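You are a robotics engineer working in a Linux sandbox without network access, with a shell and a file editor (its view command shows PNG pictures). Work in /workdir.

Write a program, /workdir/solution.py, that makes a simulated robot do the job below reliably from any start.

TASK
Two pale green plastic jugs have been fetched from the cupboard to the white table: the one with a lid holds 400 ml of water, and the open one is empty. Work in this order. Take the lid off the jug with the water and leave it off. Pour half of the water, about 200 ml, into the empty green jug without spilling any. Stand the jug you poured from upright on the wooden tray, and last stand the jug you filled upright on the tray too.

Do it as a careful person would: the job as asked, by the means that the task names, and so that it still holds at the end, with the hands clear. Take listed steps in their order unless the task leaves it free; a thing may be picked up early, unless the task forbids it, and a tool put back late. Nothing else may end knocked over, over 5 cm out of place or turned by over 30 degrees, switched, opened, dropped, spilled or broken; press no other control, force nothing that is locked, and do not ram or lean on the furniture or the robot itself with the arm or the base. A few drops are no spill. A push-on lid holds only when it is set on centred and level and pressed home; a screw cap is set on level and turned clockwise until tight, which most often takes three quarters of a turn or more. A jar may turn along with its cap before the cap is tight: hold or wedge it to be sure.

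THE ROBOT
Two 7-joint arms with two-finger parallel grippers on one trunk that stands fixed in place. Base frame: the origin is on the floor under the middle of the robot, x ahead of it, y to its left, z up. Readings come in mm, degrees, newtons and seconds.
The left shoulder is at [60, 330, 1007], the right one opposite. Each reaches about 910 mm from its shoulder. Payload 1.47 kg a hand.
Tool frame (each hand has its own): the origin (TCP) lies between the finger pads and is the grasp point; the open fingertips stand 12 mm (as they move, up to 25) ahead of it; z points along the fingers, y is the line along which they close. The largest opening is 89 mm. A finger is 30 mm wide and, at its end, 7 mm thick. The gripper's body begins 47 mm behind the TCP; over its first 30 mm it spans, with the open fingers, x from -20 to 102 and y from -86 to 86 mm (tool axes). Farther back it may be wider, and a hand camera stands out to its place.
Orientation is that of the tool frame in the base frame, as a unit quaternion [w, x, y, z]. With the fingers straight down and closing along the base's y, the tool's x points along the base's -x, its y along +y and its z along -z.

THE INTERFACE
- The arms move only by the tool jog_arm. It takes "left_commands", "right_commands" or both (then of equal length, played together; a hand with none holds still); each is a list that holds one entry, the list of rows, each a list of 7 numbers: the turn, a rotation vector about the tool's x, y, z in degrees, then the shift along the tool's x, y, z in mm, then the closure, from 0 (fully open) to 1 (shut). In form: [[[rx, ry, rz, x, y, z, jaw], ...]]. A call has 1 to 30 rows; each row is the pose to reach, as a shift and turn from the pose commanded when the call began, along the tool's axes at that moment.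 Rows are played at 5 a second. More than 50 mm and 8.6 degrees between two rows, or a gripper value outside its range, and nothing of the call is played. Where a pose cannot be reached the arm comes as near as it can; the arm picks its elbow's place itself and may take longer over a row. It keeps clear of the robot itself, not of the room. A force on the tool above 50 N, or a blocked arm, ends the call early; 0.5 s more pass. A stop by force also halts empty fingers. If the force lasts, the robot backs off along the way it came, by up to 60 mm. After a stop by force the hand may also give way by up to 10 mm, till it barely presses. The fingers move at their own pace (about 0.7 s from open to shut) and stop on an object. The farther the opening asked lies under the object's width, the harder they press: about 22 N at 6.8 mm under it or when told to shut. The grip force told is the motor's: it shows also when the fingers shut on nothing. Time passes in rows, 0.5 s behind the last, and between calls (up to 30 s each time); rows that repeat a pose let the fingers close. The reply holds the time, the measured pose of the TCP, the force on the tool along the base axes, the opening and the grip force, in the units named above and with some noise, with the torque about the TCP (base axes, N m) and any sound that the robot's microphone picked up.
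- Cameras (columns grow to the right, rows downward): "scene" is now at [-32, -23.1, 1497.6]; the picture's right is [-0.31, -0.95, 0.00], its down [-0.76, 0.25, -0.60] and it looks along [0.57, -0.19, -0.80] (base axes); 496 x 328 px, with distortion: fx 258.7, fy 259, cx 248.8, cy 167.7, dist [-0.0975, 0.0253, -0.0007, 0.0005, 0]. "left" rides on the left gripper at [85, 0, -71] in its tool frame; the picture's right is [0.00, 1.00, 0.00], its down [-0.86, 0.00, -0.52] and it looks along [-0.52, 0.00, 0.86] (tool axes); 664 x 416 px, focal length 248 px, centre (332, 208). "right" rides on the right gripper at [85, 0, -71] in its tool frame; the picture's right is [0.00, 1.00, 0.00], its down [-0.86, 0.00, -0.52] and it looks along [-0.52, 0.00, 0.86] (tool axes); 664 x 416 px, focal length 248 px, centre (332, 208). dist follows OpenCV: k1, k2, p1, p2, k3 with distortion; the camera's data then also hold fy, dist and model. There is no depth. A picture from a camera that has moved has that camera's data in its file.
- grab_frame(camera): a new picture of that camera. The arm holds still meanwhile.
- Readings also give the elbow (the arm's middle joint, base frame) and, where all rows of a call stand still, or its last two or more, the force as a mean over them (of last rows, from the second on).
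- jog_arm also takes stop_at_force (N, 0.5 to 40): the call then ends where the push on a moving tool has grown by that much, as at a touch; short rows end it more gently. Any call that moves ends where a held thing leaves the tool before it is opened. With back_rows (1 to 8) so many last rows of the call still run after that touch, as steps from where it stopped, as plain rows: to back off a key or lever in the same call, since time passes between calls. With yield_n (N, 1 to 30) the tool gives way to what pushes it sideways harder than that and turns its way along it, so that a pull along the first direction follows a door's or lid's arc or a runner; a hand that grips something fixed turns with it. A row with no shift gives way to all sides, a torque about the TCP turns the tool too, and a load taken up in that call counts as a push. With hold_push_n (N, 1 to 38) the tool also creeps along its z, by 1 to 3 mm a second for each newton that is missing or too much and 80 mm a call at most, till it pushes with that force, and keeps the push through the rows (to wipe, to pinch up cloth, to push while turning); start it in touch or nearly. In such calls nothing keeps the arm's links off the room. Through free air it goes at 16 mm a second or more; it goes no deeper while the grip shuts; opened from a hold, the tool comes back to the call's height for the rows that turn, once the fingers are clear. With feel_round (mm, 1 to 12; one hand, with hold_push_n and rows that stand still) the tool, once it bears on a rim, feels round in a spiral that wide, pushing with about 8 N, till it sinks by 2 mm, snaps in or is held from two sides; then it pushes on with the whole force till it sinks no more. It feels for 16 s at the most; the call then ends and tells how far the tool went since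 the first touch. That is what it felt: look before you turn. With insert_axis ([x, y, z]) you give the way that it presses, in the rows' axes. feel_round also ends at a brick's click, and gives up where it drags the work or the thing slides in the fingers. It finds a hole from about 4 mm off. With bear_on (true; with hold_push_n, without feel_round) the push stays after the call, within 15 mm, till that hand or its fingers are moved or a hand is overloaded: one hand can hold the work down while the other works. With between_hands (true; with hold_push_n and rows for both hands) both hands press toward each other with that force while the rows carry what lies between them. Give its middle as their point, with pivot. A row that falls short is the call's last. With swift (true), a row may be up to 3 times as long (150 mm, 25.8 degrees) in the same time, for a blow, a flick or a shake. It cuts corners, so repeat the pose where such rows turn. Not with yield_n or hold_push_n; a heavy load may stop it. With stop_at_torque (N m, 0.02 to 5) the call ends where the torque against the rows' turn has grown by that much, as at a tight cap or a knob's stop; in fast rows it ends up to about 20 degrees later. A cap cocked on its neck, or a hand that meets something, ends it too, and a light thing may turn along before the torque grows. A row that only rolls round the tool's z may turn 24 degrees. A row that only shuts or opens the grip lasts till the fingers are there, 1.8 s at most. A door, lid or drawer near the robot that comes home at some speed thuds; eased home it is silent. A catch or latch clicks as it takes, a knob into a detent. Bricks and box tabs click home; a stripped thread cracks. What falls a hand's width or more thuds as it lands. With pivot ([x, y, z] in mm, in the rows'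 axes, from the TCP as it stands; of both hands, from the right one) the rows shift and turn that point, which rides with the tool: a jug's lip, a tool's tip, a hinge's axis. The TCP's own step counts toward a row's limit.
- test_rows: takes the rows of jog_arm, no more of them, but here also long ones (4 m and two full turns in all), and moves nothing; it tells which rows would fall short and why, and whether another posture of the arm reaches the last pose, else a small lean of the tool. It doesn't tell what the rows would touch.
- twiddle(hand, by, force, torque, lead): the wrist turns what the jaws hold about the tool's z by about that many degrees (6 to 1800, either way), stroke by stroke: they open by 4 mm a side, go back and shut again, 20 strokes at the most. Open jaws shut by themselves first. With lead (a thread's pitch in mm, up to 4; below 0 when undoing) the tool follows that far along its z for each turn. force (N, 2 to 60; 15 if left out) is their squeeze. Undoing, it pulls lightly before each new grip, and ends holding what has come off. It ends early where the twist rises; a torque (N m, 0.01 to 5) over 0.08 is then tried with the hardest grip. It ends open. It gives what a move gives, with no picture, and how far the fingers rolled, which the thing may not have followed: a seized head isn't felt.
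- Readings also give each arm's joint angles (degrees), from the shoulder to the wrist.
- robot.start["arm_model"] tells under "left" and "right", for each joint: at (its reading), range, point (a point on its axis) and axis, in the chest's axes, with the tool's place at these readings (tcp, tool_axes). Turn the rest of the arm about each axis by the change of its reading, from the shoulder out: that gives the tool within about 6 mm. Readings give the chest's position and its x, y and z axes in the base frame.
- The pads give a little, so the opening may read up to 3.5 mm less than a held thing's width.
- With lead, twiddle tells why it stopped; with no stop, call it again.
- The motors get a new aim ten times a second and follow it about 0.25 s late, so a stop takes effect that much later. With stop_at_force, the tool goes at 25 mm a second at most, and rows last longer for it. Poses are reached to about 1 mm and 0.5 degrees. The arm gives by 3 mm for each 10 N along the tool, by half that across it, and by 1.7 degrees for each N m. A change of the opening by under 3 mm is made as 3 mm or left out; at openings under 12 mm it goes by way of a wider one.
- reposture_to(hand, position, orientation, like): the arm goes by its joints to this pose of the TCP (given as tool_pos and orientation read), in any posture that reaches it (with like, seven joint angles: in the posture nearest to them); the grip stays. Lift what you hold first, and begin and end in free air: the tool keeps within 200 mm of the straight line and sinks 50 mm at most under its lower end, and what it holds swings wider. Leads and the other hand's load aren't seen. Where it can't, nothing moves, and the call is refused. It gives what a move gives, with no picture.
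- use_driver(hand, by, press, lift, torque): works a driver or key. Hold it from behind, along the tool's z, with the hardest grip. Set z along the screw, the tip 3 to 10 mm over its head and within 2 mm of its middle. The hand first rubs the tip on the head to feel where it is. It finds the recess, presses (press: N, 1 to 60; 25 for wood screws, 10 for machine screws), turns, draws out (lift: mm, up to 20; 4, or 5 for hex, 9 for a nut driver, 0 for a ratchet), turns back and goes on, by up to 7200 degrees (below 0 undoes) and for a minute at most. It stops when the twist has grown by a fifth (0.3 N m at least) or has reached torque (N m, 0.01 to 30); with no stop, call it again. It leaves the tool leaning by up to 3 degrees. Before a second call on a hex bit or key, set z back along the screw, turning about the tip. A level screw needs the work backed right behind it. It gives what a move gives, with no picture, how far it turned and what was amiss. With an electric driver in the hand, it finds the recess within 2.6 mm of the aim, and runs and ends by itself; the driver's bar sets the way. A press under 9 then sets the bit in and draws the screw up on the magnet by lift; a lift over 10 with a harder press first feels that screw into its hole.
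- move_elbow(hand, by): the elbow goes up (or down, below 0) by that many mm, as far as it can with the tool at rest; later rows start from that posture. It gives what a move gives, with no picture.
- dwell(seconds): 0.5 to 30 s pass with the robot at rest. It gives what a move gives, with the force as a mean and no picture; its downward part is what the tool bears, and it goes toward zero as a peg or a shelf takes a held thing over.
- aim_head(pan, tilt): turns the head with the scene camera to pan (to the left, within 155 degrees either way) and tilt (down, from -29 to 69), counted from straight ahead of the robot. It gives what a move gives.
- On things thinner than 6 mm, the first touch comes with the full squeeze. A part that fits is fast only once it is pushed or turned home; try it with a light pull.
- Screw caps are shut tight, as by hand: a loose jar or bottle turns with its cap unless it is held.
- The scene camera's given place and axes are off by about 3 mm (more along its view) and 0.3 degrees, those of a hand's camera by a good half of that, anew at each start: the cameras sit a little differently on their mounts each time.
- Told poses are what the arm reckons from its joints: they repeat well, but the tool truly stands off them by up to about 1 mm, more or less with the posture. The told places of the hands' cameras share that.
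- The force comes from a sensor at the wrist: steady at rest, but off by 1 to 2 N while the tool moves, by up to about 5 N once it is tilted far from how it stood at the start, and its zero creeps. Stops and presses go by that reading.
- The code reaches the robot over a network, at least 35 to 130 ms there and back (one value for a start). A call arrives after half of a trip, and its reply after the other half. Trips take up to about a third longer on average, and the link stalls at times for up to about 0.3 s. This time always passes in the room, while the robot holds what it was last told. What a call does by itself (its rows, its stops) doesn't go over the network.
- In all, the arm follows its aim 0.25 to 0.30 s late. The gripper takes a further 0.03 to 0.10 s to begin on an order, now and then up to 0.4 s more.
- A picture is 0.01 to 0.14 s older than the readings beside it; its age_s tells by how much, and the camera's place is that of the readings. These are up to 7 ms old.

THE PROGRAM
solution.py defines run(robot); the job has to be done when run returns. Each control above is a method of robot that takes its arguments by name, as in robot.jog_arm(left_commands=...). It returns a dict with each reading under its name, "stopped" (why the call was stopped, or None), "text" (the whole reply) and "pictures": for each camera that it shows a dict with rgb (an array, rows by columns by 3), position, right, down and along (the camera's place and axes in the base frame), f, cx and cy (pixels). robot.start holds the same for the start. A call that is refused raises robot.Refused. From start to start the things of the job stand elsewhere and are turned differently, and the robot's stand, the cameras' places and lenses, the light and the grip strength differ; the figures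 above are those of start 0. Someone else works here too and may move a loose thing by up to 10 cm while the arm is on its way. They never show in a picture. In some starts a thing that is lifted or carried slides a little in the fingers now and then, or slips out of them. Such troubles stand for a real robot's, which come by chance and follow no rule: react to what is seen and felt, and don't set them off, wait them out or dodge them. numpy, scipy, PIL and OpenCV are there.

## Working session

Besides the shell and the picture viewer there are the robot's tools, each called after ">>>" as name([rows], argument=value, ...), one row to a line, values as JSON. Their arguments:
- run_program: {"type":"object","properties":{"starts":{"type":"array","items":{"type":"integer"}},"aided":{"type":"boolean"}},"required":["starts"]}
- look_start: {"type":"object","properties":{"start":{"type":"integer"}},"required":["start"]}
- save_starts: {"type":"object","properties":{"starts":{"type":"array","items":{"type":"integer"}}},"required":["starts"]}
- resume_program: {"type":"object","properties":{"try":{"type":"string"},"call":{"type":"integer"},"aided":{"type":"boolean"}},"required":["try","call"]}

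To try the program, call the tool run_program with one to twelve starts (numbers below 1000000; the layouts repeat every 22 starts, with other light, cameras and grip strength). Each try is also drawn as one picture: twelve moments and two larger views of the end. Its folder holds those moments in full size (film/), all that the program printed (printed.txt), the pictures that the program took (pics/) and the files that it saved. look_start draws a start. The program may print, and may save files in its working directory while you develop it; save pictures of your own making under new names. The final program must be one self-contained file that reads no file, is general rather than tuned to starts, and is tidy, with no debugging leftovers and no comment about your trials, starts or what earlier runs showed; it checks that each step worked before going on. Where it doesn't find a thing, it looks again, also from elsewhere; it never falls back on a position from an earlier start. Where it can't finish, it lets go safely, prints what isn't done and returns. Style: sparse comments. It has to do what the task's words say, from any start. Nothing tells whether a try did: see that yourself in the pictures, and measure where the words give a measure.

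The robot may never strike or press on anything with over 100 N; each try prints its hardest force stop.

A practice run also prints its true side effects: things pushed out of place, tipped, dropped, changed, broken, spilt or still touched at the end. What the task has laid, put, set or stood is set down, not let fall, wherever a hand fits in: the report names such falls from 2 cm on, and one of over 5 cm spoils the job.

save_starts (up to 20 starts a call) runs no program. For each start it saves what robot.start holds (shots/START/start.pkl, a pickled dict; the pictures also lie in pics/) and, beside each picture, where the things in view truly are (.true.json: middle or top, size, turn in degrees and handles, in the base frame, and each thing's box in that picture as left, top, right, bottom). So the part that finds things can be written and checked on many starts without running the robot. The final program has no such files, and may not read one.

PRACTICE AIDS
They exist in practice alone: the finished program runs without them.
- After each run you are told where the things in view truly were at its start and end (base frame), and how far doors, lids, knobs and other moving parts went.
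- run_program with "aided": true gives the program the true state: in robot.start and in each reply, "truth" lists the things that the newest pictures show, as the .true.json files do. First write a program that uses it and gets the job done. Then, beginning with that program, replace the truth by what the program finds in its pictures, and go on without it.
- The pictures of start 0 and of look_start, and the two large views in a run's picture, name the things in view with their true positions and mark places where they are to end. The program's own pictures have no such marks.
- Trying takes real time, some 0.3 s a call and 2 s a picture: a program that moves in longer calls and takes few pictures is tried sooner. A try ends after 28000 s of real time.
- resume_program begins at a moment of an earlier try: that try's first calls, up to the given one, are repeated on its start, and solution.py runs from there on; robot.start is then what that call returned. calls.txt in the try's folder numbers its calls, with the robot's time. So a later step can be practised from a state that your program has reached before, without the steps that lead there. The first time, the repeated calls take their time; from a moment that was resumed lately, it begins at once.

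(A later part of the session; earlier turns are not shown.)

```bash
cd /workdir; cat src/a_head.py src/b_vision.py
```

```text
"""Take the lid off the full jug, pour half into the empty one and stand both on the tray.

Units are mm, degrees and newtons. A jug's frame has its origin under the middle of the base,
x toward the handle and z up; the lid shares that frame. A thing's state is
(x, y, z, yaw, tilt about the lip, how far the hand stands back from its grip).
"""
import cv2
import numpy as np
from scipy.spatial import cKDTree
from scipy.spatial.transform import Rotation, Slerp

TABLE = 710.0
UP = np.array([0.0, 0.0, 1.0])
LIP = np.array([-57.0, 0.0, 173.0])
LID_FOOT = 147.0
TRAY_HALF = np.array([140.0, 200.0])
TRAY_FLOOR, TRAY_SIDE, TRAY_END = 9.0, 45.0, 62.0
HANDLE_THICK, BAR_WIDTH, TAB_THICK = 9.0, 24.0, 10.5
STATED_ML = 400.0
LID_PULL = 50.0
NUDGE = 18.0
FINGERTIPS = 21.0
POUR_LAG = 1.9
CAMERA = np.array([85.0, 0.0, -71.0])
CAMERA_AXES = np.array([[0.0, -0.8566, -0.516], [1.0, 0.0, 0.0], [0.0, -0.516, 0.8566]])


class Failure(Exception):
    """A step did not work."""


# ---------------------------------------------------------------- geometry

def norm(v):
    return np.linalg.norm(v, axis=-1)


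def wrap(angle):
    return (angle + 180.0) % 360.0 - 180.0


def heading(angle):
    a = np.radians(angle)
    return np.stack([np.cos(a), np.sin(a), 0 * a], -1)


def azimuth(v):
    return np.degrees(np.arctan2(v[..., 1], v[..., 0]))


def spin(axis, angle):
    a = np.radians(angle)
    i, j = (axis + 1) % 3, (axis + 2) % 3
    R = np.zeros(np.shape(a) + (3, 3))
    R[..., axis, axis] = 1
    R[..., i, i] = R[..., j, j] = np.cos(a)
    R[..., j, i], R[..., i, j] = np.sin(a), -np.sin(a)
    return R


def frame(z, x):
    z = z / norm(z)[..., None]
    y = np.cross(z, x)
    y /= norm(y)[..., None]
    return np.stack([np.cross(y, z), y, z], -1)


def turn_between(R0, R1):
    return np.degrees(Rotation.from_matrix(R0.T @ R1).as_rotvec())


def ring(radius, z, n=32):
    return heading(np.arange(n) * 360.0 / n) * radius + z * UP


def box(x, y, z0, z1):
    return np.array([[i * x, j * y, z] for i in (-1, 1) for j in (-1, 1) for z in (z0, z1)], float)


def balls(centres, radius):
    return np.column_stack([centres, np.full(len(centres), float(radius))])


def grown(spheres, by):
    return spheres + [0, 0, 0, by]


def state(x, y, yaw, z=TABLE):
    return np.array([x, y, z, yaw, 0.0, 0.0])


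def moved(s, up=0.0, back=0.0, yaw=0.0):
    step = np.zeros(np.broadcast(up, back, yaw).shape + (6,))
    step[..., 2], step[..., 3], step[..., 5] = up, yaw, back
    return s + step


def pose_of(s):
    upright = spin(2, s[..., 3])
    R = upright @ spin(1, -s[..., 4])
    return s[..., :3] + (upright - R) @ LIP, R


def between(keys, counts):
    """States along straight lines through the keys, so many to each line."""
    keys = np.broadcast_arrays(*keys)
    return np.stack([a + (b - a) * (i + 1) / n for a, b, n in zip(keys, keys[1:], counts)
                     for i in range(n)], -2)


def handle_parts():
    # Cross-sections: outer (radius, height), inner (radius, height), half width.
    cuts = [(50, 166, 50, 137, 12.7), (66, 166, 66, 155, 12.7), (80, 165, 77, 156, 12.6),
            (91, 158, 84, 151, 12.4), (96, 144, 87, 141, 12), (96.5, 115, 87.5, 115, 10.5),
            (95.5, 90, 87.5, 90, 9.2), (92.5, 70, 86, 70, 8), (88.5, 54, 84.5, 54, 6.5)]
    quads = [[(r, side * w, z) for r, z in ((r0, z0), (r1, z1)) for side in (-1, 1)]
             for r0, z0, r1, z1, w in cuts]
    return [np.array(a + b, float) for a, b in zip(quads, quads[1:])]


BORE_HEIGHTS = np.arange(4.75, 172, 0.5)
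BORE_RADII = 40.5 + 9 * BORE_HEIGHTS / 168
BODY_PARTS = [np.vstack([ring(40, 0), ring(42, 4), ring(52, 168)]),
              np.vstack([ring(53, 169), ring(53, 172.5), [[-58, 0, 172], [-47, 0, 140]]])]
HANDLE_PARTS = handle_parts()
LID_PARTS = [np.vstack([ring(52.5, 174), ring(52.5, 180), ring(50, 182), ring(20, 185)]),
             box(16, 5.5, 183, 198)]
TRAY_PARTS = [np.vstack([box(*TRAY_HALF, 0, TRAY_SIDE), box(75, TRAY_HALF[1], 0, TRAY_END)])]
HANDLE_BALLS = np.vstack([balls([[88, 0, 60], [91, 0, 95], [91, 0, 125]], 9),
                          balls([[84, 0, 153]], 15)])
JUG_BALLS = np.vstack([balls(ring(36, 7, 8), 7), balls(ring(47, 167, 8), 7), HANDLE_BALLS,
                       balls([[0, 0, 47], [0, 0, 85]], 46), balls([[0, 0, 122]], 50)])
LID_BALLS = balls(ring(36, LID_FOOT + 17, 8), 17)


class Thing:
    """A jug, with or without its lid, or the lid alone."""

    def __init__(self, name, s, jug=True, lid=False):
        self.name, self.s, self.jug, self.lid = name, s, jug, lid
        self.bulk, self.foot = (JUG_BALLS, 0.0) if jug else (LID_BALLS, LID_FOOT)

    @property
    def parts(self):
        return (HANDLE_PARTS + BODY_PARTS) * self.jug + LID_PARTS * self.lid

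    def landmarks(self):
        return np.vstack([ring(50, 173, 4), ring(42, 20, 4)]) + self.s[:3]

    def posts(self):
        """Upright cylinders (x, y, radius, top) that enclose the thing."""
        x, y, z, yaw = self.s[:4]
        handle = (*(self.s[:3] + 78 * heading(yaw))[:2], 22.0, z + 166)
        return [(x, y, 55.0, z + (198 if self.lid else 173))] + [handle] * self.jug


class Grip:
    """The tool's pose in a thing's frame."""

    def __init__(self, p, R, width, opening, stations):
        self.p, self.R, self.width, self.opening = np.asarray(p, float), R, width, opening
        # Where the hand stops to look on its way in: so far up, and so far back.
        self.stations = stations

    @classmethod
    def on_handle(cls, side, dip=22.0):
        # From the side, one finger through the hook: the pads' faces bear the jug's moment.
        z = np.array([0.0, side * np.cos(np.radians(dip)), -np.sin(np.radians(dip))])
        return cls(np.array([93.0, 0.0, 112.0]) - 12 * z, frame(z, UP), HANDLE_THICK, 24.0,
                   [(110, 75), (0, 75), (0, 32)])

    @classmethod
    def on_tab(cls, yaw):
        return cls([0.0, 0.0, 212.0], frame(-UP, heading(yaw)), TAB_THICK, 40.0,
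                   [(0, 100), (0, 35)])

    @classmethod
    def on_bar(cls, yaw):
        # From above, across the handle's top: too weak to lift the jug, but good to swivel it.
        return cls([78.0, 0.0, 171.0], frame(-UP, heading(yaw)), BAR_WIDTH, 52.0, [(0, 135), (0, 50)])

    def tool(self, s):
        p, Q = pose_of(s)
        R = Q @ self.R
        return p + Q @ self.p - s[..., 5:6] * R[..., 2], R

    def state(self, p, R):
        Q = R @ self.R.T
        yaw, tilt = np.degrees(np.arctan2([-Q[0, 1], Q[2, 0]], [Q[1, 1], Q[2, 2]]))
        return np.r_[p + Q @ (LIP - self.p) - spin(2, yaw) @ LIP, yaw, tilt, 0.0]

    def in_tool(self, spheres):
        return np.column_stack([(spheres[:, :3] - self.p) @ self.R, spheres[:, 3]])


# ---------------------------------------------------------------- vision

class View:
    """A picture with its camera, and maps of how green and how wooden each pixel is."""

    def __init__(self, picture, blockers=None):
        self.cam = picture
        self.eye = np.asarray(picture["position"], float)
        self.axes = np.column_stack([picture[k] for k in ("right", "down", "along")])
        self.blockers = blockers
        rgb = cv2.GaussianBlur(picture["rgb"].astype(np.float32), (0, 0), 0.8)
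        grey = rgb.mean(2)
        rgb /= np.maximum(np.median(rgb[grey >= np.percentile(grey, 88)], 0), 1)
        red, green, blue = rgb.transpose(2, 0, 1)
        self.grey = rgb.mean(2)
        self.green = (green - 0.52 * red - 0.48 * blue) / (0.5 * self.grey + 0.5)
        self.plastic, self.solid = np.clip(self.green / 0.11, 0, 1), np.clip(self.green / 0.05 - 2.4, 0, 1)
        warmth = (red - blue) / (self.grey + 0.15)
        self.wood = np.clip(warmth / 0.25 - 0.7, 0, 1) * np.clip(self.green / 0.04 + 2.5, 0, 1)
        self.clear = np.ones(grey.shape, np.float32)
        if picture.get("dist") is None:
            # A hand's own fingers are the dark shapes that reach in from below.
            dark = ((self.grey < 0.38) & (self.green < 0.04) & (warmth < 0.15)).astype(np.uint8)
            dark[:int(0.53 * len(dark))] = 0
            labels = cv2.connectedComponents(cv2.morphologyEx(dark, cv2.MORPH_CLOSE, np.ones((3, 3))))[1]
            fingers = np.isin(labels, labels[-40][labels[-40] > 0]).astype(np.uint8)
            self.clear -= cv2.dilate(fingers, np.ones((5, 5)))

    def project(self, points):
        local = (points - self.eye) @ self.axes
        depth = np.maximum(local[..., 2], 8.0)
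        x, y = local[..., 0] / depth, local[..., 1] / depth
        if self.cam.get("dist") is not None:
            k1, k2, p1, p2, k3 = self.cam["dist"]
            r = np.minimum(x * x + y * y, 2.5)
            x, y = (x * k + 2 * p1 * x * y + p2 * (r + 2 * x * x),
                    y * k + 2 * p2 * x * y + p1 * (r + 2 * y * y))
        return np.stack([self.cam["cx"] - 0.5 + self.cam["f"] * x,
                         self.cam["cy"] - 0.5 + self.cam.get("fy", self.cam["f"]) * y], -1)

    def sample(self, image, points):
        """The image's values at the points, and which of them are in sight."""
        u, v = np.moveaxis(np.rint(self.project(points)).astype(int), -1, 0)
        h, w = image.shape
        u0, v0 = np.clip(u, 0, w - 1), np.clip(v, 0, h - 1)
        return image[v0, u0], (u == u0) & (v == v0)

    def open_to(self, points):
        if self.blockers is None:
            return np.ones(points.shape[:-1], bool)
        return sight_gap(self.eye, points, self.blockers) > 0


def sight_gap(eye, points, spheres):
    """How far the lines from the eye to the points pass by the spheres."""
    line = (points - eye)[..., None, :]
    to = spheres[:, :3] - eye[..., None, :]
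    t = np.clip((line * to).sum(-1) / (line * line).sum(-1), 0, 1)
    return (norm(to - t[..., None] * line) - spheres[:, 3]).min(-1)


class Outline:
    """Scores poses of a solid, given as convex parts, by the contrast along its outline."""

    def __init__(self, view, image, parts, p, R, reach=35.0, others=()):
        self.view, self.points = view, np.vstack(parts)
        self.cuts = np.cumsum([len(part) for part in parts])[:-1]
        world = self.points @ R.T + p
        density = view.cam["f"] / max((world.mean(0) - view.eye) @ view.axes[:, 2], 90.0)
        uv = view.project(world)
        size = np.array(image.shape[::-1])
        self.lo = np.clip(uv.min(0) - reach * density, 0, size - 8).astype(int)
        hi = np.clip(uv.max(0) + reach * density, self.lo + 8, size).astype(int)
        self.zoom = min(float(np.clip(1.3 / density, 1, 3)), 450.0 / (hi - self.lo).max())
        self.image, self.counts = (cv2.resize(m[self.lo[1]:hi[1], self.lo[0]:hi[0]], None, fx=self.zoom,
                                              fy=self.zoom) for m in (image, view.clear))
        self.mm, self.pixel = density * self.zoom, self.zoom
        self.weight = min(density, 1.5) / self.mm ** 2
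        for points in others:
            self.fill(self.counts, self.place(points), 0)
        self.maps = {}

    def place(self, points):
        return (self.view.project(points) - self.lo + 0.5) * self.zoom - 0.5

    @staticmethod
    def fill(canvas, uv, value):
        hull = cv2.convexHull(np.clip(uv * 16, -2e5, 2e5).astype(np.int32))
        cv2.fillConvexPoly(canvas, hull, value, cv2.LINE_8, 4)

    def mask(self, p, R, parts=slice(None)):
        mask = np.zeros(self.image.shape, np.uint8)
        for uv in np.split(self.place(self.points @ R.T + p), self.cuts)[parts]:
            self.fill(mask, uv, 1)
        return mask

    def score(self, p, R, blur):
        if blur not in self.maps:
            sigma = max(blur * self.mm, 2.2 * self.pixel)
            around, share = (cv2.GaussianBlur(m, (0, 0), sigma) for m in (self.image * self.counts, self.counts))
            edges = self.image - around / (share + 1e-3)
            self.maps[blur] = edges * self.counts * self.weight * self.mm / sigma
        mask = self.mask(p, R)
        return cv2.mean(self.maps[blur], mask)[0] * cv2.countNonZero(mask)

    def support(self, p, R, parts=slice(None)):
        """Lengths (mm) of the parts' outline that shows an edge, and that lies in the picture."""
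        whole, own = self.mask(p, R), self.mask(p, R, parts)
        sigma = max(2.5 * self.mm, 1.3 * self.pixel)
        gradients = []
        for image in (whole.astype(np.float32), self.image):
            soft = cv2.GaussianBlur(image, (0, 0), sigma)
            gradients.append(np.dstack([cv2.Sobel(soft, -1, 1, 0), cv2.Sobel(soft, -1, 0, 1)]))
        model, seen = gradients
        edge = (whole > cv2.erode(whole, None)) & (own > 0) & (self.counts > 0)
        step = (model * seen).sum(-1)[edge] / np.maximum((model ** 2).sum(-1)[edge], 1e-6)
        return np.array([(step > 0.17).sum(), edge.sum()]) / self.mm


def climb(score, x, steps, rounds):
    """Pattern search; the steps are halved in each round."""
    x, best = np.array(x, float), score(x)
    for shrink in 0.5 ** np.arange(rounds):
        for _ in range(12):
            before = best
            for step in np.diag(steps)[np.nonzero(steps)] * shrink:
                for sign in (1, -1):
                    value = score(x + sign * step)
                    if value > best:
                        x, best = x + sign * step, value
                        break
            if best <= before:
                break
    return x, best


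def peaks(grid, value, apart, most):
    found, value = [], value.copy()
    while len(found) < most and value.max() > 0.2:
        found.append(grid[value.argmax()])
        value[norm(grid - found[-1]) < apart] = 0
    return found


def plane_grid(centre, half, step, z):
    x, y = (np.arange(c - h, c + h + 1, step) for c, h in zip(centre, half))
    return np.stack(np.broadcast_arrays(x[:, None], y[None], float(z)), -1)


def coverage(views, name, grid, inside):
    total, count = 0.0, 0.25 * len(inside)
    for view in views:
        value, seen = view.sample(getattr(view, name), grid[:, None] + inside)
        total, count = total + (value * seen).sum(1), count + seen.sum(1)
    return total / count


def fit_standing(views, name, parts, s, yaws, others=()):
    """Refines the place and yaw of a thing that stands level; gives its state and outlines."""
    outlines = [Outline(v, getattr(v, name), parts, *pose_of(s), 85.0 if len(yaws) > 1 else 45.0,
                        others) for v in views]

    def score(x, blur=7.0):
        # The height is known, but gives a little for the cameras' errors.
        return sum(o.score(x[:3], spin(2, x[3]), blur) for o in outlines) - 0.8 * (x[2] - s[2]) ** 2

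    x = s[:4].copy()
    for steps in ([8, 8, 0, 0], [4, 4, 0, 4]):
        x[3] = max(yaws, key=lambda yaw: score(np.r_[x[:3], yaw]))
        x = climb(score, x, steps, 2)[0]
    x, value = climb(lambda x: score(x, 2.5), x, [2, 2, 1, 2], 3)
    return state(x[0], x[1], wrap(x[3]), s[2]), value, outlines, (x[:3], spin(2, x[3]))


def surfaces(things):
    return [part @ R.T + p for thing in things for p, R in [pose_of(thing.s)] for part in thing.parts]


def find_jugs(views, parts, centre, half, z=TABLE, others=(), most=2, guess=()):
    """Upright jugs in an area, the best first, as (state, whether its handle is plainly seen)."""
    grid = plane_grid(centre, half, 10, z).reshape(-1, 3)
    standing = [other.s[:2] for other in others if other.s[2] + other.foot < TABLE + 15]
    for place in standing:
        grid = grid[norm(grid[:, :2] - place) > 95]
    inside = np.vstack([ring(r, h, 8) for r, h in ((33, 8), (38, 60), (41, 115), (44, 168))])
    starts = peaks(grid, coverage(views, "plastic", grid, inside), 70, most)
    found = []
    for x, y, _ in list(guess) + [s for s in starts if all(norm(s - g) > 15 for g in guess)]:
        s, value, outlines, pose = fit_standing(views, "plastic", parts, state(x, y, 0, z),
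                                                np.arange(0, 360, 10), surfaces(others))
        body, handle = (np.array([o.support(*pose, part) for o in outlines])
                        for part in (slice(len(HANDLE_PARTS), None), slice(len(HANDLE_PARTS))))
        if (body[:, 0] / (body[:, 1] + 60)).max() > 0.55 and all(norm(s[:2] - p) > 95 for p in standing):
            found.append((value, s, (handle[:, 0] / (handle[:, 1] + 30)).max() > 0.45))
    distinct = []
    for _, s, sure in sorted(found, key=lambda item: -item[0]):
        if all(norm(s[:2] - other[:2]) > 95 for other, _ in distinct):
            distinct.append((s, sure))
    return distinct


def lid_colour(views, s):
    """How green the jug's mouth looks, in two views at least; a lid is twice as green as the jug."""
    points = np.vstack([ring(r, 178, 24) for r in (28, 35, 42)]) + s[:3]
    values = [value[seen & view.open_to(points)] for view in views
              for value, seen in [view.sample(view.green, points)]]
    return min(sorted(np.median(v) for v in values if len(v) > 12)[-2:], default=0.0)


def find_lid(views, near, jugs):
    """The place of a lid that lies about, or None."""
    grid = plane_grid(near[:2], (300, 300), 10, TABLE).reshape(-1, 3)
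    for jug in jugs:
        grid = grid[norm(grid[:, :2] - jug.s[:2]) > 85]
    value = coverage(views, "solid", grid, np.vstack([ring(20, 30, 6), ring(42, 25, 12)]))
    return grid[value.argmax()] if value.max() > 0.5 else None


def find_tab(view, s):
    """The tab's turn against the handle, by the edges of its top face."""
    soft = cv2.GaussianBlur(view.grey, (0, 0), 0.7)
    along = np.linspace(-13, 13, 14)
    turns = np.arange(-90.0, 90.0, 2.0)
    shifts = np.arange(-3.0, 3.1, 0.5)
    Q = spin(2, s[3] + turns)[:, None, None]

    def line(y):
        local = np.stack(np.broadcast_arrays(along[None], y + shifts[:, None], 198.0), -1)
        return view.sample(soft, (Q @ local[..., None])[..., 0] + s[:3])[0]

    score = sum(np.abs((line(side * 4.0) - line(side * 7.0)).mean(-1)) for side in (-1, 1))
    return turns[score.max(1).argmax()]


def water_in(view, jug):
    """The ml in a standing jug, by the rim of the water's darker, bluer disc; None if that is not seen."""
    p = fit_standing([view], "plastic", jug.parts, jug.s, jug.s[3:4])[3][0]
    distance = norm(p - view.eye)
    # Blur shrinks a pale outline, which puts the jug a little too far off.
    p = p - 0.005 * distance * heading(azimuth(p - view.eye))
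    shade = np.log(cv2.GaussianBlur(view.cam["rgb"].astype(np.float32), (0, 0), 0.7) + 8)
    shade = shade[..., 0] - 0.7 * shade[..., 2]
    rims = [view.project(np.array([ring(r + side * 1.5 * distance / view.cam["f"], z, 120)
                                   for r, z in zip(BORE_RADII, BORE_HEIGHTS)]) + p).astype(np.float32)
            for side in (-1, 1)]
    (inner, outer), clear = ([cv2.remap(image, uv, None, cv2.INTER_LINEAR) for uv in rims]
                             for image in (shade, view.clear))
    seen = np.minimum(*clear) > 0.9
    edge = (np.clip((outer - inner) / 0.08, -1, 1) * seen).sum(1) / np.maximum(seen.sum(1), 60)
    edge[(BORE_HEIGHTS < 14) | (BORE_HEIGHTS > 100)] = 0
    return np.pi * (BORE_RADII[:edge.argmax()] ** 2).sum() / 2000 if edge.max() > 0.25 else None


def find_tray(views, near=None):
    """The tray's state (its x lies across it), or None."""
    inside = plane_grid((0, 0), (120, 180), 40, 25).reshape(-1, 3)
    centre, half = ((700, 0), (300, 500)) if near is None else (near[:2], (130, 130))
    grid = plane_grid(centre, half, 20, TABLE).reshape(-1, 3)
    yaw = 0.0 if near is None else near[3]
    starts = peaks(grid, coverage(views, "wood", grid, inside @ spin(2, yaw).T), 100, 1)
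    yaws = yaw + (np.arange(-90, 90, 10) if near is None else np.arange(-20, 21, 5))
    best, found = 0.0, None
    for x, y, _ in starts + ([] if near is None else [near[:3]]):
        s, value, outlines, pose = fit_standing(views, "wood", TRAY_PARTS, state(x, y, yaw), yaws)
        edge, length = np.array([o.support(*pose) for o in outlines]).T
        if value > best and edge.sum() > 450 and (edge / (length + 100)).max() > 0.42:
            best, found = value, s
    return found


def find_edge(views, centre, outward):
    """The table's edge on one side of a point: its outward normal, and its offset along that."""
    reach, along = np.arange(170.0, 700.0, 5), np.arange(-300.0, 301.0, 15)
    reach, edges = reach[centre[0] + reach * heading(outward)[0] > 240], []
    for angle in outward + np.arange(-6, 7, 1.5):
        normal, drop = heading(angle), 0.0
        lines = centre + reach[:, None, None] * normal + along[:, None] * heading(angle + 90)
        for view in views:
            (inner, _), (outer, seen) = (view.sample(view.grey, lines + k * normal) for k in (-12, 12))
            drop = drop + np.clip((inner - outer) * seen, -0.25, 0.25).mean(1)
        first = np.argmax(drop >= min(0.6 * drop.max(), 0.22))
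        edges.append((drop[first:first + 5].max(), angle, reach[first] + 6))
    _, angle, distance = max(edges)
    return heading(angle), distance + centre @ heading(angle)


class Table:
    """The table's near edges, and its free points: x, y, and how far all round them it is bare."""

    def __init__(self, views, tray):
        self.edges = [find_edge(views, tray[:3], outward) for outward in (90, 180, 270)]
        grid = plane_grid((620, -50), (400, 700), 10, TABLE)
        white = np.zeros(grid.shape[:2], np.uint8)
        for view in views:
            grey, seen = view.sample(view.grey, grid)
            bare = (grey > 0.66) & (view.sample(np.maximum(view.plastic, view.wood), grid)[0] < 0.3)
            white |= seen & bare & view.open_to(grid)
        white = cv2.morphologyEx(white, cv2.MORPH_CLOSE, np.ones((3, 3), np.uint8)) & (self.inside(grid) > 0)
        spare = 10 * cv2.distanceTransform(np.pad(white, 1), cv2.DIST_L2, 5)[1:-1, 1:-1]
        self.free = np.column_stack([grid[spare > 55][:, :2], spare[spare > 55]])

    def inside(self, points):
        return np.min([offset - points[..., :2] @ normal[:2] for normal, offset in self.edges], 0)


def fit_held(views, p, R, grip, parts, others=()):
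    """Refines how a jug sits in the fingers of the tool at p, R; gives the grip and its support."""
    def slid(x):
        return Grip(grip.p + [0, x[0], x[1]], spin(0, x[2]) @ grip.R, grip.width, grip.opening, grip.stations)

    def pose(x):
        Q = R @ slid(x).R.T
        return p - Q @ slid(x).p, Q

    outlines = [Outline(v, v.plastic, parts, *pose(np.zeros(3)), 50.0, surfaces(others)) for v in views]

    def score(x, blur=7.0):
        return sum(o.score(*pose(x), blur) for o in outlines)

    x = max((np.array([y, z, roll], float) for y in (0, -8, 8) for z in (0, -8, 8, 16, 24)
             for roll in (0, -8, 8, -16, 16)), key=score)
    x = climb(score, x, [4, 4, 4], 2)[0]
    x = climb(lambda x: score(x, 2.5), x, [2, 2, 2], 3)[0]
    edge, length = np.array([o.support(*pose(x)) for o in outlines]).T
    return slid(x), (edge / (length + 60)).max()
```

```bash
cd /workdir; cat src/c_motion.py src/d_plan.py
```

```text
# ---------------------------------------------------------------- arms

LINK_RADII = np.array([90.0, 75, 62, 58, 75, 80, 55, 55, 62, 60, 65, 82, 75])
WRIST_BALLS = np.array([[0, 0, -270, 48], [0, 0, -225, 48], [0, 0, -175, 45.0]])
HAND_BALLS = np.array([[0, -18, -120, 40], [0, 18, -120, 40], [0, -24, -72, 32], [0, 24, -72, 32],
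                       [-40, 0, -98, 26], [55, 0, -105, 15], [88, 0, -80, 30],
                       [0, -48, -40, 20], [0, 48, -40, 20], [0, 0, -15, 30], [0, 0, 8, 24.0]])
TRUNK_BALLS = np.vstack([balls([[60, y, z] for y in (-330, 330) for z in (790, 890)], 75),
                         balls([[-90, 0, z] for z in range(800, 1450, 90)], 60),
                         balls([[-80, 0, 1530]], 120)])
PARKED = np.array([-32.0, -20.0, 0.0, 105.0, 24.0, 88.0, 100.0])


def solid_gap(level, height):
    return (np.hypot(np.maximum(level, 0), np.maximum(height, 0))
            + np.minimum(np.maximum(level, height), 0))


def ball_gap(centres, radii, others, other_radii):
    square = ((centres ** 2).sum(-1)[..., None] + (others ** 2).sum(-1)[..., None, :]
              - 2 * centres @ np.swapaxes(others, -1, -2))
    return (np.sqrt(np.maximum(square, 0)) - radii[:, None] - other_radii).min((-1, -2))


class Room:
    """What an arm has to keep clear of. The hand and its load may come close to `near` things."""

    def __init__(self, things, tray, table, other_arm, near=()):
        self.tray, self.table, self.spheres = tray, table, np.vstack([TRUNK_BALLS, other_arm])
        self.posts = np.array([post for t in things for post in t.posts()]).reshape(-1, 4)
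        self.far = np.array([t not in near for t in things for _ in t.posts()], bool)

    def gap(self, centres, radii, close=False):
        posts = self.posts[self.far] if close else self.posts
        z = centres[..., 2]
        gaps = [solid_gap(norm(centres[..., :2] - post[:2]) - post[2], z - post[3]) for post in posts]
        if self.tray is not None:
            local = (centres - self.tray[:3]) @ spin(2, self.tray[3])
            out = np.abs(local[..., :2]) - TRAY_HALF + 6
            top = np.where(out[..., 1] > out[..., 0], TRAY_END, TRAY_SIDE)
            gaps.append(solid_gap(np.abs(solid_gap(out[..., 0], out[..., 1])) - 6, local[..., 2] - top))
        # The table behind the tray, and all of it until that is found, counts as full of tall things.
        behind = 300.0 if self.tray is None else self.tray[0] + TRAY_HALF[0] + 15
        gaps.append(solid_gap(behind - centres[..., 0], z - TABLE - 270))
        return (np.min(gaps, 0) - radii).min(-1)


class Arm:
    def __init__(self, robot, name):
        self.robot, self.name = robot, name
        start = robot.start
        model = start["arm_model"][name]
        origin, axes = np.array(start["chest position"]), np.array(start["chest axes"]).T
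        self.zero = np.array(model["at"])
        self.low, self.high = np.array(model["range"]).T
        self.points = np.array(model["point"]) @ axes.T + origin
        self.axes = np.array(model["axis"]) @ axes.T
        self.axes /= norm(self.axes)[:, None]
        self.cross = np.array([np.cross(np.eye(3), a) for a in self.axes])
        self.tcp = axes @ model["tcp"] + origin
        tool = axes @ np.array(model["tool_axes"]).T
        self.tool = frame(tool[:, 2], tool[:, 0])
        self.to_elbow = np.sign(self.axes[4] @ (self.points[3] - self.points[4]))
        self.rng = np.random.default_rng(1)
        self.seeds, self.index = self.catalogue()
        self.unreached = np.zeros((0, 7))
        self.jaw, self.ahead = 0.0, []
        self.held, self.grip, self.station = None, None, None
        self.now = start
        self.aim = self.pose()

    def read(self, key):
        return np.array(self.now[f"{self.name}_{key}"], float)

    @property
    def q(self):
        return self.read("joint angles")

    @property
    def load(self):
        return None if self.held is None else self.grip.in_tool(self.held.bulk)

    def pose(self):
        return self.read("tool_pos"), Rotation.from_quat(np.roll(self.read("orientation"), -1)).as_matrix()

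    # The model works on many postures at once.

    def chain(self, q):
        angle = np.radians(q - self.zero)[..., None, None]
        turns = np.eye(3) + np.sin(angle) * self.cross + (1 - np.cos(angle)) * (self.cross @ self.cross)
        R, shift = np.broadcast_to(np.eye(3), (len(q), 3, 3)), 0.0
        points, axes = np.empty((2, len(q), 7, 3))
        for j in range(7):
            points[:, j], axes[:, j] = R @ self.points[j] + shift, R @ self.axes[j]
            R = R @ turns[:, j]
            shift = points[:, j] - R @ self.points[j]
        return R @ self.tcp + shift, R @ self.tool, points, axes

    def solve(self, q, p, R, rounds):
        """Least joint motion toward the poses, as the arm itself moves; also which got there."""
        for i in range(rounds + 1):
            at, Q, points, axes = self.chain(q)
            error = np.hstack([(p - at) / 300, Rotation.from_matrix(R @ Q.transpose(0, 2, 1)).as_rotvec()])
            if i == rounds:
                return q, norm(error) < 0.006
            J = np.concatenate([np.cross(axes, at[:, None] - points) / 300, axes], 2)
            error /= np.maximum(1, 2 * norm(error))[:, None]
            step = J @ np.linalg.solve(J.transpose(0, 2, 1) @ J + 1e-3 * np.eye(6), error[..., None])
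            q = np.clip(q + np.degrees(step[..., 0]), self.low, self.high)

    def spheres(self, q, load=None):
        """Centres and radii, from the shoulder out to the hand and its load."""
        p, R, points, axes = self.chain(q)
        shoulder, top, elbow, wrist = np.moveaxis(points[:, 1:5], 1, 0)
        middle, back = (shoulder + top) / 2, axes[:, 4] * self.to_elbow
        links = [shoulder, middle, shoulder + 70 * axes[:, 1], middle + 65 * axes[:, 1], top, elbow,
                 elbow - 70 * axes[:, 3], wrist + 250 * back - 70 * axes[:, 3]]
        links += [wrist + k * back for k in (330, 250, 165, 80, 0)]
        rest = np.vstack([WRIST_BALLS, HAND_BALLS] + ([] if load is None else [load]))
        centres = np.concatenate([np.stack(links, 1), p[:, None] + rest[:, :3] @ R.transpose(0, 2, 1)], 1)
        return centres, np.r_[LINK_RADII, rest[:, 3]]

    def outline(self, q=None, load=None):
        centres, radii = self.spheres(np.atleast_2d(self.q if q is None else q), load)
        return np.column_stack([centres.reshape(-1, 3), np.tile(radii, len(centres))])

    def ease(self, q, room, load=None, by_joints=False):
        """1 or more where a posture has room to spare, 0 at a joint's end or a touch."""
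        c, r = self.spheres(q, load)
        upper, wrist, hand = 4, len(LINK_RADII) - 2, len(LINK_RADII) + len(WRIST_BALLS)
        end = hand + len(HAND_BALLS)
        terms = [np.minimum(q - self.low, self.high - q).min(1) / 25,
                 room.gap(c[:, upper:hand], r[upper:hand]) / 40,
                 (c[:, upper:hand, 2] - r[upper:hand] - TABLE - 40).min(1) / 40,
                 room.gap(c[:, hand:end], r[hand:end], True) / 25,
                 (c[:, hand:end, 2] - r[hand:end] - TABLE).min(1) / 25,
                 ball_gap(c[:, upper:end], r[upper:end], room.spheres[:, :3], room.spheres[:, 3]) / 30,
                 ball_gap(c[:, wrist:], r[wrist:], c[:, :upper], r[:upper]) / 30,
                 ball_gap(c[:, hand:], r[hand:], c[:, upper:wrist], r[upper:wrist]) / 30]
        if load is not None:
            terms += [room.gap(c[:, end:], r[end:], True) / 15,
                      ball_gap(c[:, end:], r[end:], room.spheres[:, :3], room.spheres[:, 3]) / 15]
        if by_joints:
            # A joint move would pick another posture rather than end with elbow or wrist under the tool.
            terms.append((np.minimum(c[:, upper + 1, 2] + 10, c[:, wrist + 1, 2] + 35) - c[:, end - 1, 2]) / 40)
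        return np.minimum(np.min(terms, 0), 1.5)

    def catalogue(self):
        """Random postures with the shoulder not wound up, filed by the wrist's place and the tool's aim."""
        q = self.rng.uniform(self.low + 12, self.high - 12, (90000, 7))
        q = q[np.abs(q[:, 0] + q[:, 2]) < 180]
        p, R, points, _ = self.chain(q)
        useful = (p[:, 0] > 100) & (p[:, 2] > TABLE) & (R[:, 2, 2] < 0.3) & (points[:, 3, 2] > TABLE + 100)
        return q[useful], cKDTree(np.hstack([p / 250 - R[..., 2], R[..., 2]])[useful])

    def postures(self, p, R, room, keep):
        """The easiest postures for the given poses: which pose, its joints and its ease."""
        nearest = self.index.query(np.hstack([p / 250 - R[..., 2], R[..., 2]]), 24)[1]
        q = self.seeds[nearest[np.arange(len(p)), self.rng.integers(0, 24, len(p))]]
        _, Q, _, axes = self.chain(q)
        roll = np.arctan2((R[..., 0] * np.cross(axes[:, 6], Q[..., 0])).sum(1), (R[..., 0] * Q[..., 0]).sum(1))
        q[:, 6] = wrap(q[:, 6] + np.degrees(roll))
        q, reached = self.solve(q, p, R, 8)
        reached &= (norm(q[:, None] - self.unreached) > 40).all(1)
        ease = np.where(reached, self.ease(q, room, by_joints=True), -9)
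        best = np.argsort(-np.minimum(ease, 1) + self.rng.uniform(0, 0.1, len(q)))[:keep]
        return best, q[best], ease[best]

    def follow(self, q, p, R, room, load=None):
        """Predicts the joints along paths of tool poses; gives them and the least ease on the way."""
        worst, track = np.full(len(q), 1.5), []
        at, Q = self.chain(q)[:2]
        p, R = np.broadcast_to(p, (len(q),) + p.shape[-2:]), np.broadcast_to(R, (len(q),) + R.shape[-3:])
        for i in range(p.shape[1]):
            turned = np.degrees(np.arccos(np.clip(((Q * R[:, i]).sum((1, 2)) - 1) / 2, -1, 1)))
            step = norm(p[:, i] - at) / 4 + turned + 0.5
            at, Q, before = p[:, i], R[:, i], q
            q, reached = self.solve(q, at, Q, 3)
            smooth = (3.5 - np.abs(q - before).max(1) / step) / 1.8
            worst = np.min([worst, self.ease(q, room, load), np.where(reached, smooth, -9)], 0)
            track.append(q)
        return np.stack(track, 1), worst

    # Moves of the real arm.

    def rows(self, p, R):
        p0, R0 = self.aim
        turns = np.degrees(Rotation.from_matrix(R0.T @ R).as_rotvec())
        return {f"{self.name}_commands": [np.column_stack([turns, (p - p0) @ R0, np.full(len(p), self.jaw)]).tolist()]}

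    def can_follow(self, p, R):
        pick = np.unique(np.linspace(0, len(p) - 1, 28).astype(int))
        return f"{self.name} hand would fall short" not in self.robot.test_rows(**self.rows(p[pick], R[pick]))

    def play(self, p, R, **options):
        """Plays rows; gives False if the call was stopped."""
        self.now = self.robot.jog_arm(**self.rows(p, R), **options)
        at, Q = self.pose()
        short = norm(at - p[-1]) > 8 or norm(turn_between(Q, R[-1])) > 3.5
        stopped = bool(self.now["stopped"])
        self.aim = (at, Q) if stopped or short else (p[-1], R[-1])
        if self.held is not None:
            self.held.s = self.grip.state(*self.aim)
            if not self.holds():
                raise Failure(f"the {self.held.name} slipped out of the fingers")
        if short and not stopped:
            raise Failure(f"the {self.name} arm fell short of its way")
        return not stopped

    def holds(self):
        return self.held is not None and self.read("finger_gap") > self.grip.width - 4

    def glide(self, p, R, speed=110.0, rate=20.0, **options):
        """Eases along a dense path of poses, blended in from where the tool now is."""
        fade = np.linspace(1, 0, len(p))[:, None]
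        p = p + fade * (self.aim[0] - p[0])
        turns = (Rotation.from_rotvec(fade * Rotation.from_matrix(self.aim[1] @ R[0].T).as_rotvec())
                 * Rotation.from_matrix(R))
        angles = np.degrees((turns[1:] * turns[:-1].inv()).magnitude())
        time = np.r_[0, np.cumsum(np.maximum(norm(np.diff(p, axis=0)) / speed, angles / rate) + 1e-4)]
        calls = int(np.ceil(time[-1] / 5.8))
        t = np.linspace(0, 1, max(int(np.ceil(time[-1] / calls * 5)), 3) + 1)[1:]
        for call in range(calls):
            at = np.minimum((call + t * t * (3 - 2 * t)) / calls, 1) * time[-1]
            rows = np.column_stack([np.interp(at, time, axis) for axis in p.T])
            if not self.play(rows, Slerp(time, turns)(at).as_matrix(), **options):
                return False
        return True

    def trace(self, grip, keys, **options):
        for a, b in zip(keys, keys[1:]):
            if not self.glide(*grip.tool(np.linspace(a, b, 25)), **options):
                raise Failure(f"the {self.name} hand was stopped: {self.now['stopped']}")

    def shift(self, step, **options):
        p, R = self.aim
        return norm(step) < 0.1 or self.glide(np.array([p, p + step]), np.array([R, R]), **options)

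    def open_to(self, gap):
        self.jaw = float(np.clip(1 - gap / 88.8, 0, 1))
        self.play(self.aim[0][None], self.aim[1][None])

    def downward(self):
        self.now = self.robot.dwell(seconds=0.5)
        return -self.read("mean force")[2]

    def travel(self, goal, room):
        """Goes to a posture by the joints, on the shortest way that is clear; False if there is none."""
        if np.abs(goal - self.q).max() < 12 and norm(self.chain(goal[None])[0] - self.aim[0]) < 10:
            return True
        for attempt in range(6):
            q = self.q
            spread = self.rng.uniform(0, 1, (160, 1)) * self.rng.normal(0, 55, (160, 7))
            spread[0] *= attempt > 0
            vias = np.clip((q + goal) / 2 + spread, self.low + 10, self.high - 10)
            vias[1::4] += self.rng.uniform(0.3, 1, (40, 1)) * (PARKED - vias[1::4])
            ways = between([q, vias, goal], [16, 16])
            ease = self.ease(ways.reshape(-1, 7), room, by_joints=True).reshape(160, -1)
            ends = self.ease(np.array([q, goal]), room, by_joints=True)
            allowance = np.maximum(1 - np.interp(np.arange(32), [-1, 4, 26, 31], [ends[0], 1, 1, ends[1]]), 0)
            ease = np.minimum((ease + allowance).min(1), 1)
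            best = np.argmax(ease - (norm(vias - q) + norm(goal - vias)) / 1500)
            if ease[best] < 0.35:
                continue
            try:
                for target in ([vias[best]] if best or attempt else []) + [goal]:
                    self.reposture(target)
                return True
            except self.robot.Refused:
                continue
        self.unreached = np.vstack([self.unreached, goal])
        return False

    def reposture(self, goal):
        # In short hops, so that the arm stays on the line that was checked.
        hops = int(np.ceil((np.abs(goal - self.q) / [45, 45, 60, 45, 70, 60, 120]).max()))
        for q in np.linspace(self.q, goal, hops + 1)[1:]:
            p, R = self.chain(q[None])[:2]
            self.now = self.robot.reposture_to(
                hand=self.name, position=p[0].tolist(), like=q.tolist(),
                orientation=np.roll(Rotation.from_matrix(R[0]).as_quat(), 1).tolist())
            self.aim = self.pose()
            if self.now["stopped"]:
                raise Failure(f"the {self.name} arm was stopped: {self.now['stopped']}")


# ---------------------------------------------------------------- planning

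CARRY = 80.0
# Tilt, and how far the lip then is short of the other jug's middle and above its rim.
POUR_PATH = np.array([[0, 95, 80], [25, 55, 62], [50, 20, 42], [62, 15, 32], [80, 15, 20.0]])


def pouring(target, yaw, tilt):
    """The states of a jug that is tilted toward the mouth of the jug at target."""
    yaw, tilt = np.broadcast_arrays(yaw, tilt)
    short, above = (np.interp(tilt, POUR_PATH[:, 0], POUR_PATH[:, k])[..., None] for k in (1, 2))
    place = target[:3] + heading(yaw) * (short - LIP[0]) + above * UP
    return np.concatenate([place, np.stack([yaw, tilt, 0 * yaw], -1)], -1)


def tilt_leaving(ml):
    """The tilt at which so much water stays in a jug."""
    tilts = np.arange(85.0, 30.0, -1)
    edge = np.clip(((172 - BORE_HEIGHTS) / np.tan(np.radians(tilts))[:, None] - 55) / BORE_RADII, -1, 1)
    area = BORE_RADII ** 2 * (np.arcsin(edge) + edge * np.sqrt(1 - edge ** 2) + np.pi / 2)
    return float(np.interp(ml, area.sum(1) / 2000, tilts))


class Way:
    """A planned way: the posture it starts in, and by the name of each leg its keys and joints."""

    def __init__(self, arm, grip, ease, cost, start, keys, tracks):
        self.arm, self.grip, self.start, self.keys, self.tracks = arm, grip, start, keys, tracks
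        self.ease, self.cost, self.turn = min(ease, 1), cost, None

    @property
    def worth(self):
        return self.ease - self.cost


def best_of(ways):
    return max((way for way in ways if way and way.ease > 0.25), key=lambda way: way.worth, default=None)


class Search:
    """A beam search, with random choices, over the ways of one arm with one grip."""
    WIDTH, KEEP = 400, 50

    def __init__(self, arm, grip, q, s, ease):
        self.arm, self.grip, self.rng = arm, grip, arm.rng
        self.start, self.q, self.s, self.ease, self.cost = q, q, s, ease, np.zeros(len(q))
        self.keys, self.tracks = {}, {}

    @classmethod
    def holding(cls, arm):
        return cls(arm, arm.grip, arm.q[None], arm.held.s[None], np.ones(1))

    @classmethod
    def reaching(cls, arm, grip, states, room, keep):
        """Begins at the grip's first station, in any posture, and goes in to the grip."""
        hover = moved(states, *grip.stations[0])
        pick, q, ease = arm.postures(*grip.tool(hover), room, keep)
        search = cls(arm, grip, q, hover[pick], ease)
        search.cost += norm(q - PARKED) / 3000
        search.select(ease > 0.25)
        pick = pick[ease > 0.25]
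        search.go("in", [moved(states[pick], *grip.stations[1]), states[pick]], [3, 2], room)
        return search

    def select(self, pick):
        for name in ("start", "q", "s", "ease", "cost"):
            setattr(self, name, getattr(self, name)[pick])
        for legs in (self.keys, self.tracks):
            legs.update({name: leg[pick] for name, leg in legs.items()})

    def branch(self):
        """Copies the better ways, so that each can go on with several choices."""
        merit = np.minimum(self.ease, 1) - self.cost + self.rng.uniform(0, 0.15, len(self.q))
        order = np.argsort(-merit)[:self.KEEP]
        self.select(np.resize(order, self.WIDTH if len(order) else 0))
        return len(self.q)

    def go(self, name, keys, counts, room, load=None, and_back=False):
        if not len(self.q):
            return
        keys = np.broadcast_arrays(self.s, *keys)
        track, ease = self.arm.follow(self.q, *self.grip.tool(between(keys, counts)), room, load)
        self.keys[name], self.tracks[name] = np.stack(keys, 1), track
        self.ease = np.minimum(self.ease, ease)
        if not and_back:
            self.q, self.s = track[:, -1], keys[-1]
        self.select(self.ease > 0.25)

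    def handy_yaws(self, place, spread):
        """Random yaws for the thing at these places, such that the fingers point away from the shoulder."""
        if self.grip.width == TAB_THICK:
            return self.s[:, 3] + self.rng.normal(0, 30, len(self.s))
        outward, fingers = (azimuth(xy[..., :2] - self.arm.points[0, :2]) for xy in (self.s, place))
        bent = wrap(self.s[:, 3] + azimuth(self.grip.R[:, 2]) - outward)
        return self.s[:, 3] + fingers - outward - bent + self.rng.uniform(-spread, spread, len(bent))

    def carry(self, name, goal, room, load):
        """Rises, and goes to the goal by way of a random point; best low and well over the table."""
        n = len(goal)
        height = np.maximum(self.s[:, 2], goal[:, 2] + self.rng.choice([0, 0, 60, 115], n))
        raised, over = (moved(s, up=height - s[:, 2]) for s in (self.s, goal))
        via = (raised + over) / 2
        via[:, :2] += self.rng.normal(0, 90, (n, 2)) * self.rng.integers(0, 2, (n, 1))
        over[:, 2] -= (height - goal[:, 2]) * self.rng.integers(0, 2, n)
        steps = np.diff(np.stack([raised, via, over, goal], 1)[..., :4], axis=1)
        route = between([raised, via, over], [8, 8])[..., :3]
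        self.cost += (norm(steps * [1, 1, 0, 2]).sum(1) + 3 * (height - goal[:, 2]) + over[:, 2] - goal[:, 2]) / 4000
        brink = np.maximum(1 - room.table.inside(route) / 170, 0).mean(1)
        if self.grip.width == TAB_THICK:
            above_things = room.gap((route * [1, 1, 0] + (TABLE + 20) * UP)[..., None, :], 50.0) < 0
            self.cost += 1.2 * brink + 0.5 * above_things.mean(1) + norm(steps[..., :2]).sum(1) / 2000
        self.cost += 0.15 * brink
        self.go(name, [raised, via, over, goal], [2, 5, 5, 2], room, load)

    def pour(self, target, room, close_room, load):
        self.branch()
        yaw = self.handy_yaws(target, 100)
        self.ease[np.abs(wrap(yaw - target[3])) < 55] = 0
        self.carry("to pour", pouring(target, yaw, 0.0), room, load)
        keys = [pouring(target, self.s[:, 3], tilt) for tilt in POUR_PATH[1:, 0]]
        self.go("pour", keys, [2, 2, 1, 2], close_room, load, and_back=True)

    def stand(self, places, floor, room, load):
        """Carries the thing to one of the places (x, y, cost), sets it down and backs away."""
        if not len(places):
            return self.select(np.zeros(len(self.q), bool))
        liking = np.exp(-places[:, 2] / 0.3)
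        place = self.rng.choice(places, self.branch(), p=liking / liking.sum())
        goal = np.zeros((len(place), 6))
        goal[:, :2], goal[:, 2], goal[:, 3] = place[:, :2], floor, self.handy_yaws(place, 65)
        self.cost += place[:, 2]
        self.carry("to stand", moved(goal, up=CARRY), room, load)
        self.go("down", [moved(self.s, up=-CARRY)], [3], room, load)
        self.leave(room)

    def leave(self, room):
        self.go("out", [moved(self.s, *station) for station in self.grip.stations[1::-1]], [2, 2], room)

    def ways(self, most=1):
        order = np.argsort(self.cost - np.minimum(self.ease, 1))
        order = order[np.sort(np.unique(self.start[order], axis=0, return_index=True)[1])][:most]
        return [Way(self.arm, self.grip, self.ease[i], self.cost[i], self.start[i],
                    *({name: leg[i] for name, leg in legs.items()} for legs in (self.keys, self.tracks)))
                for i in order]
```

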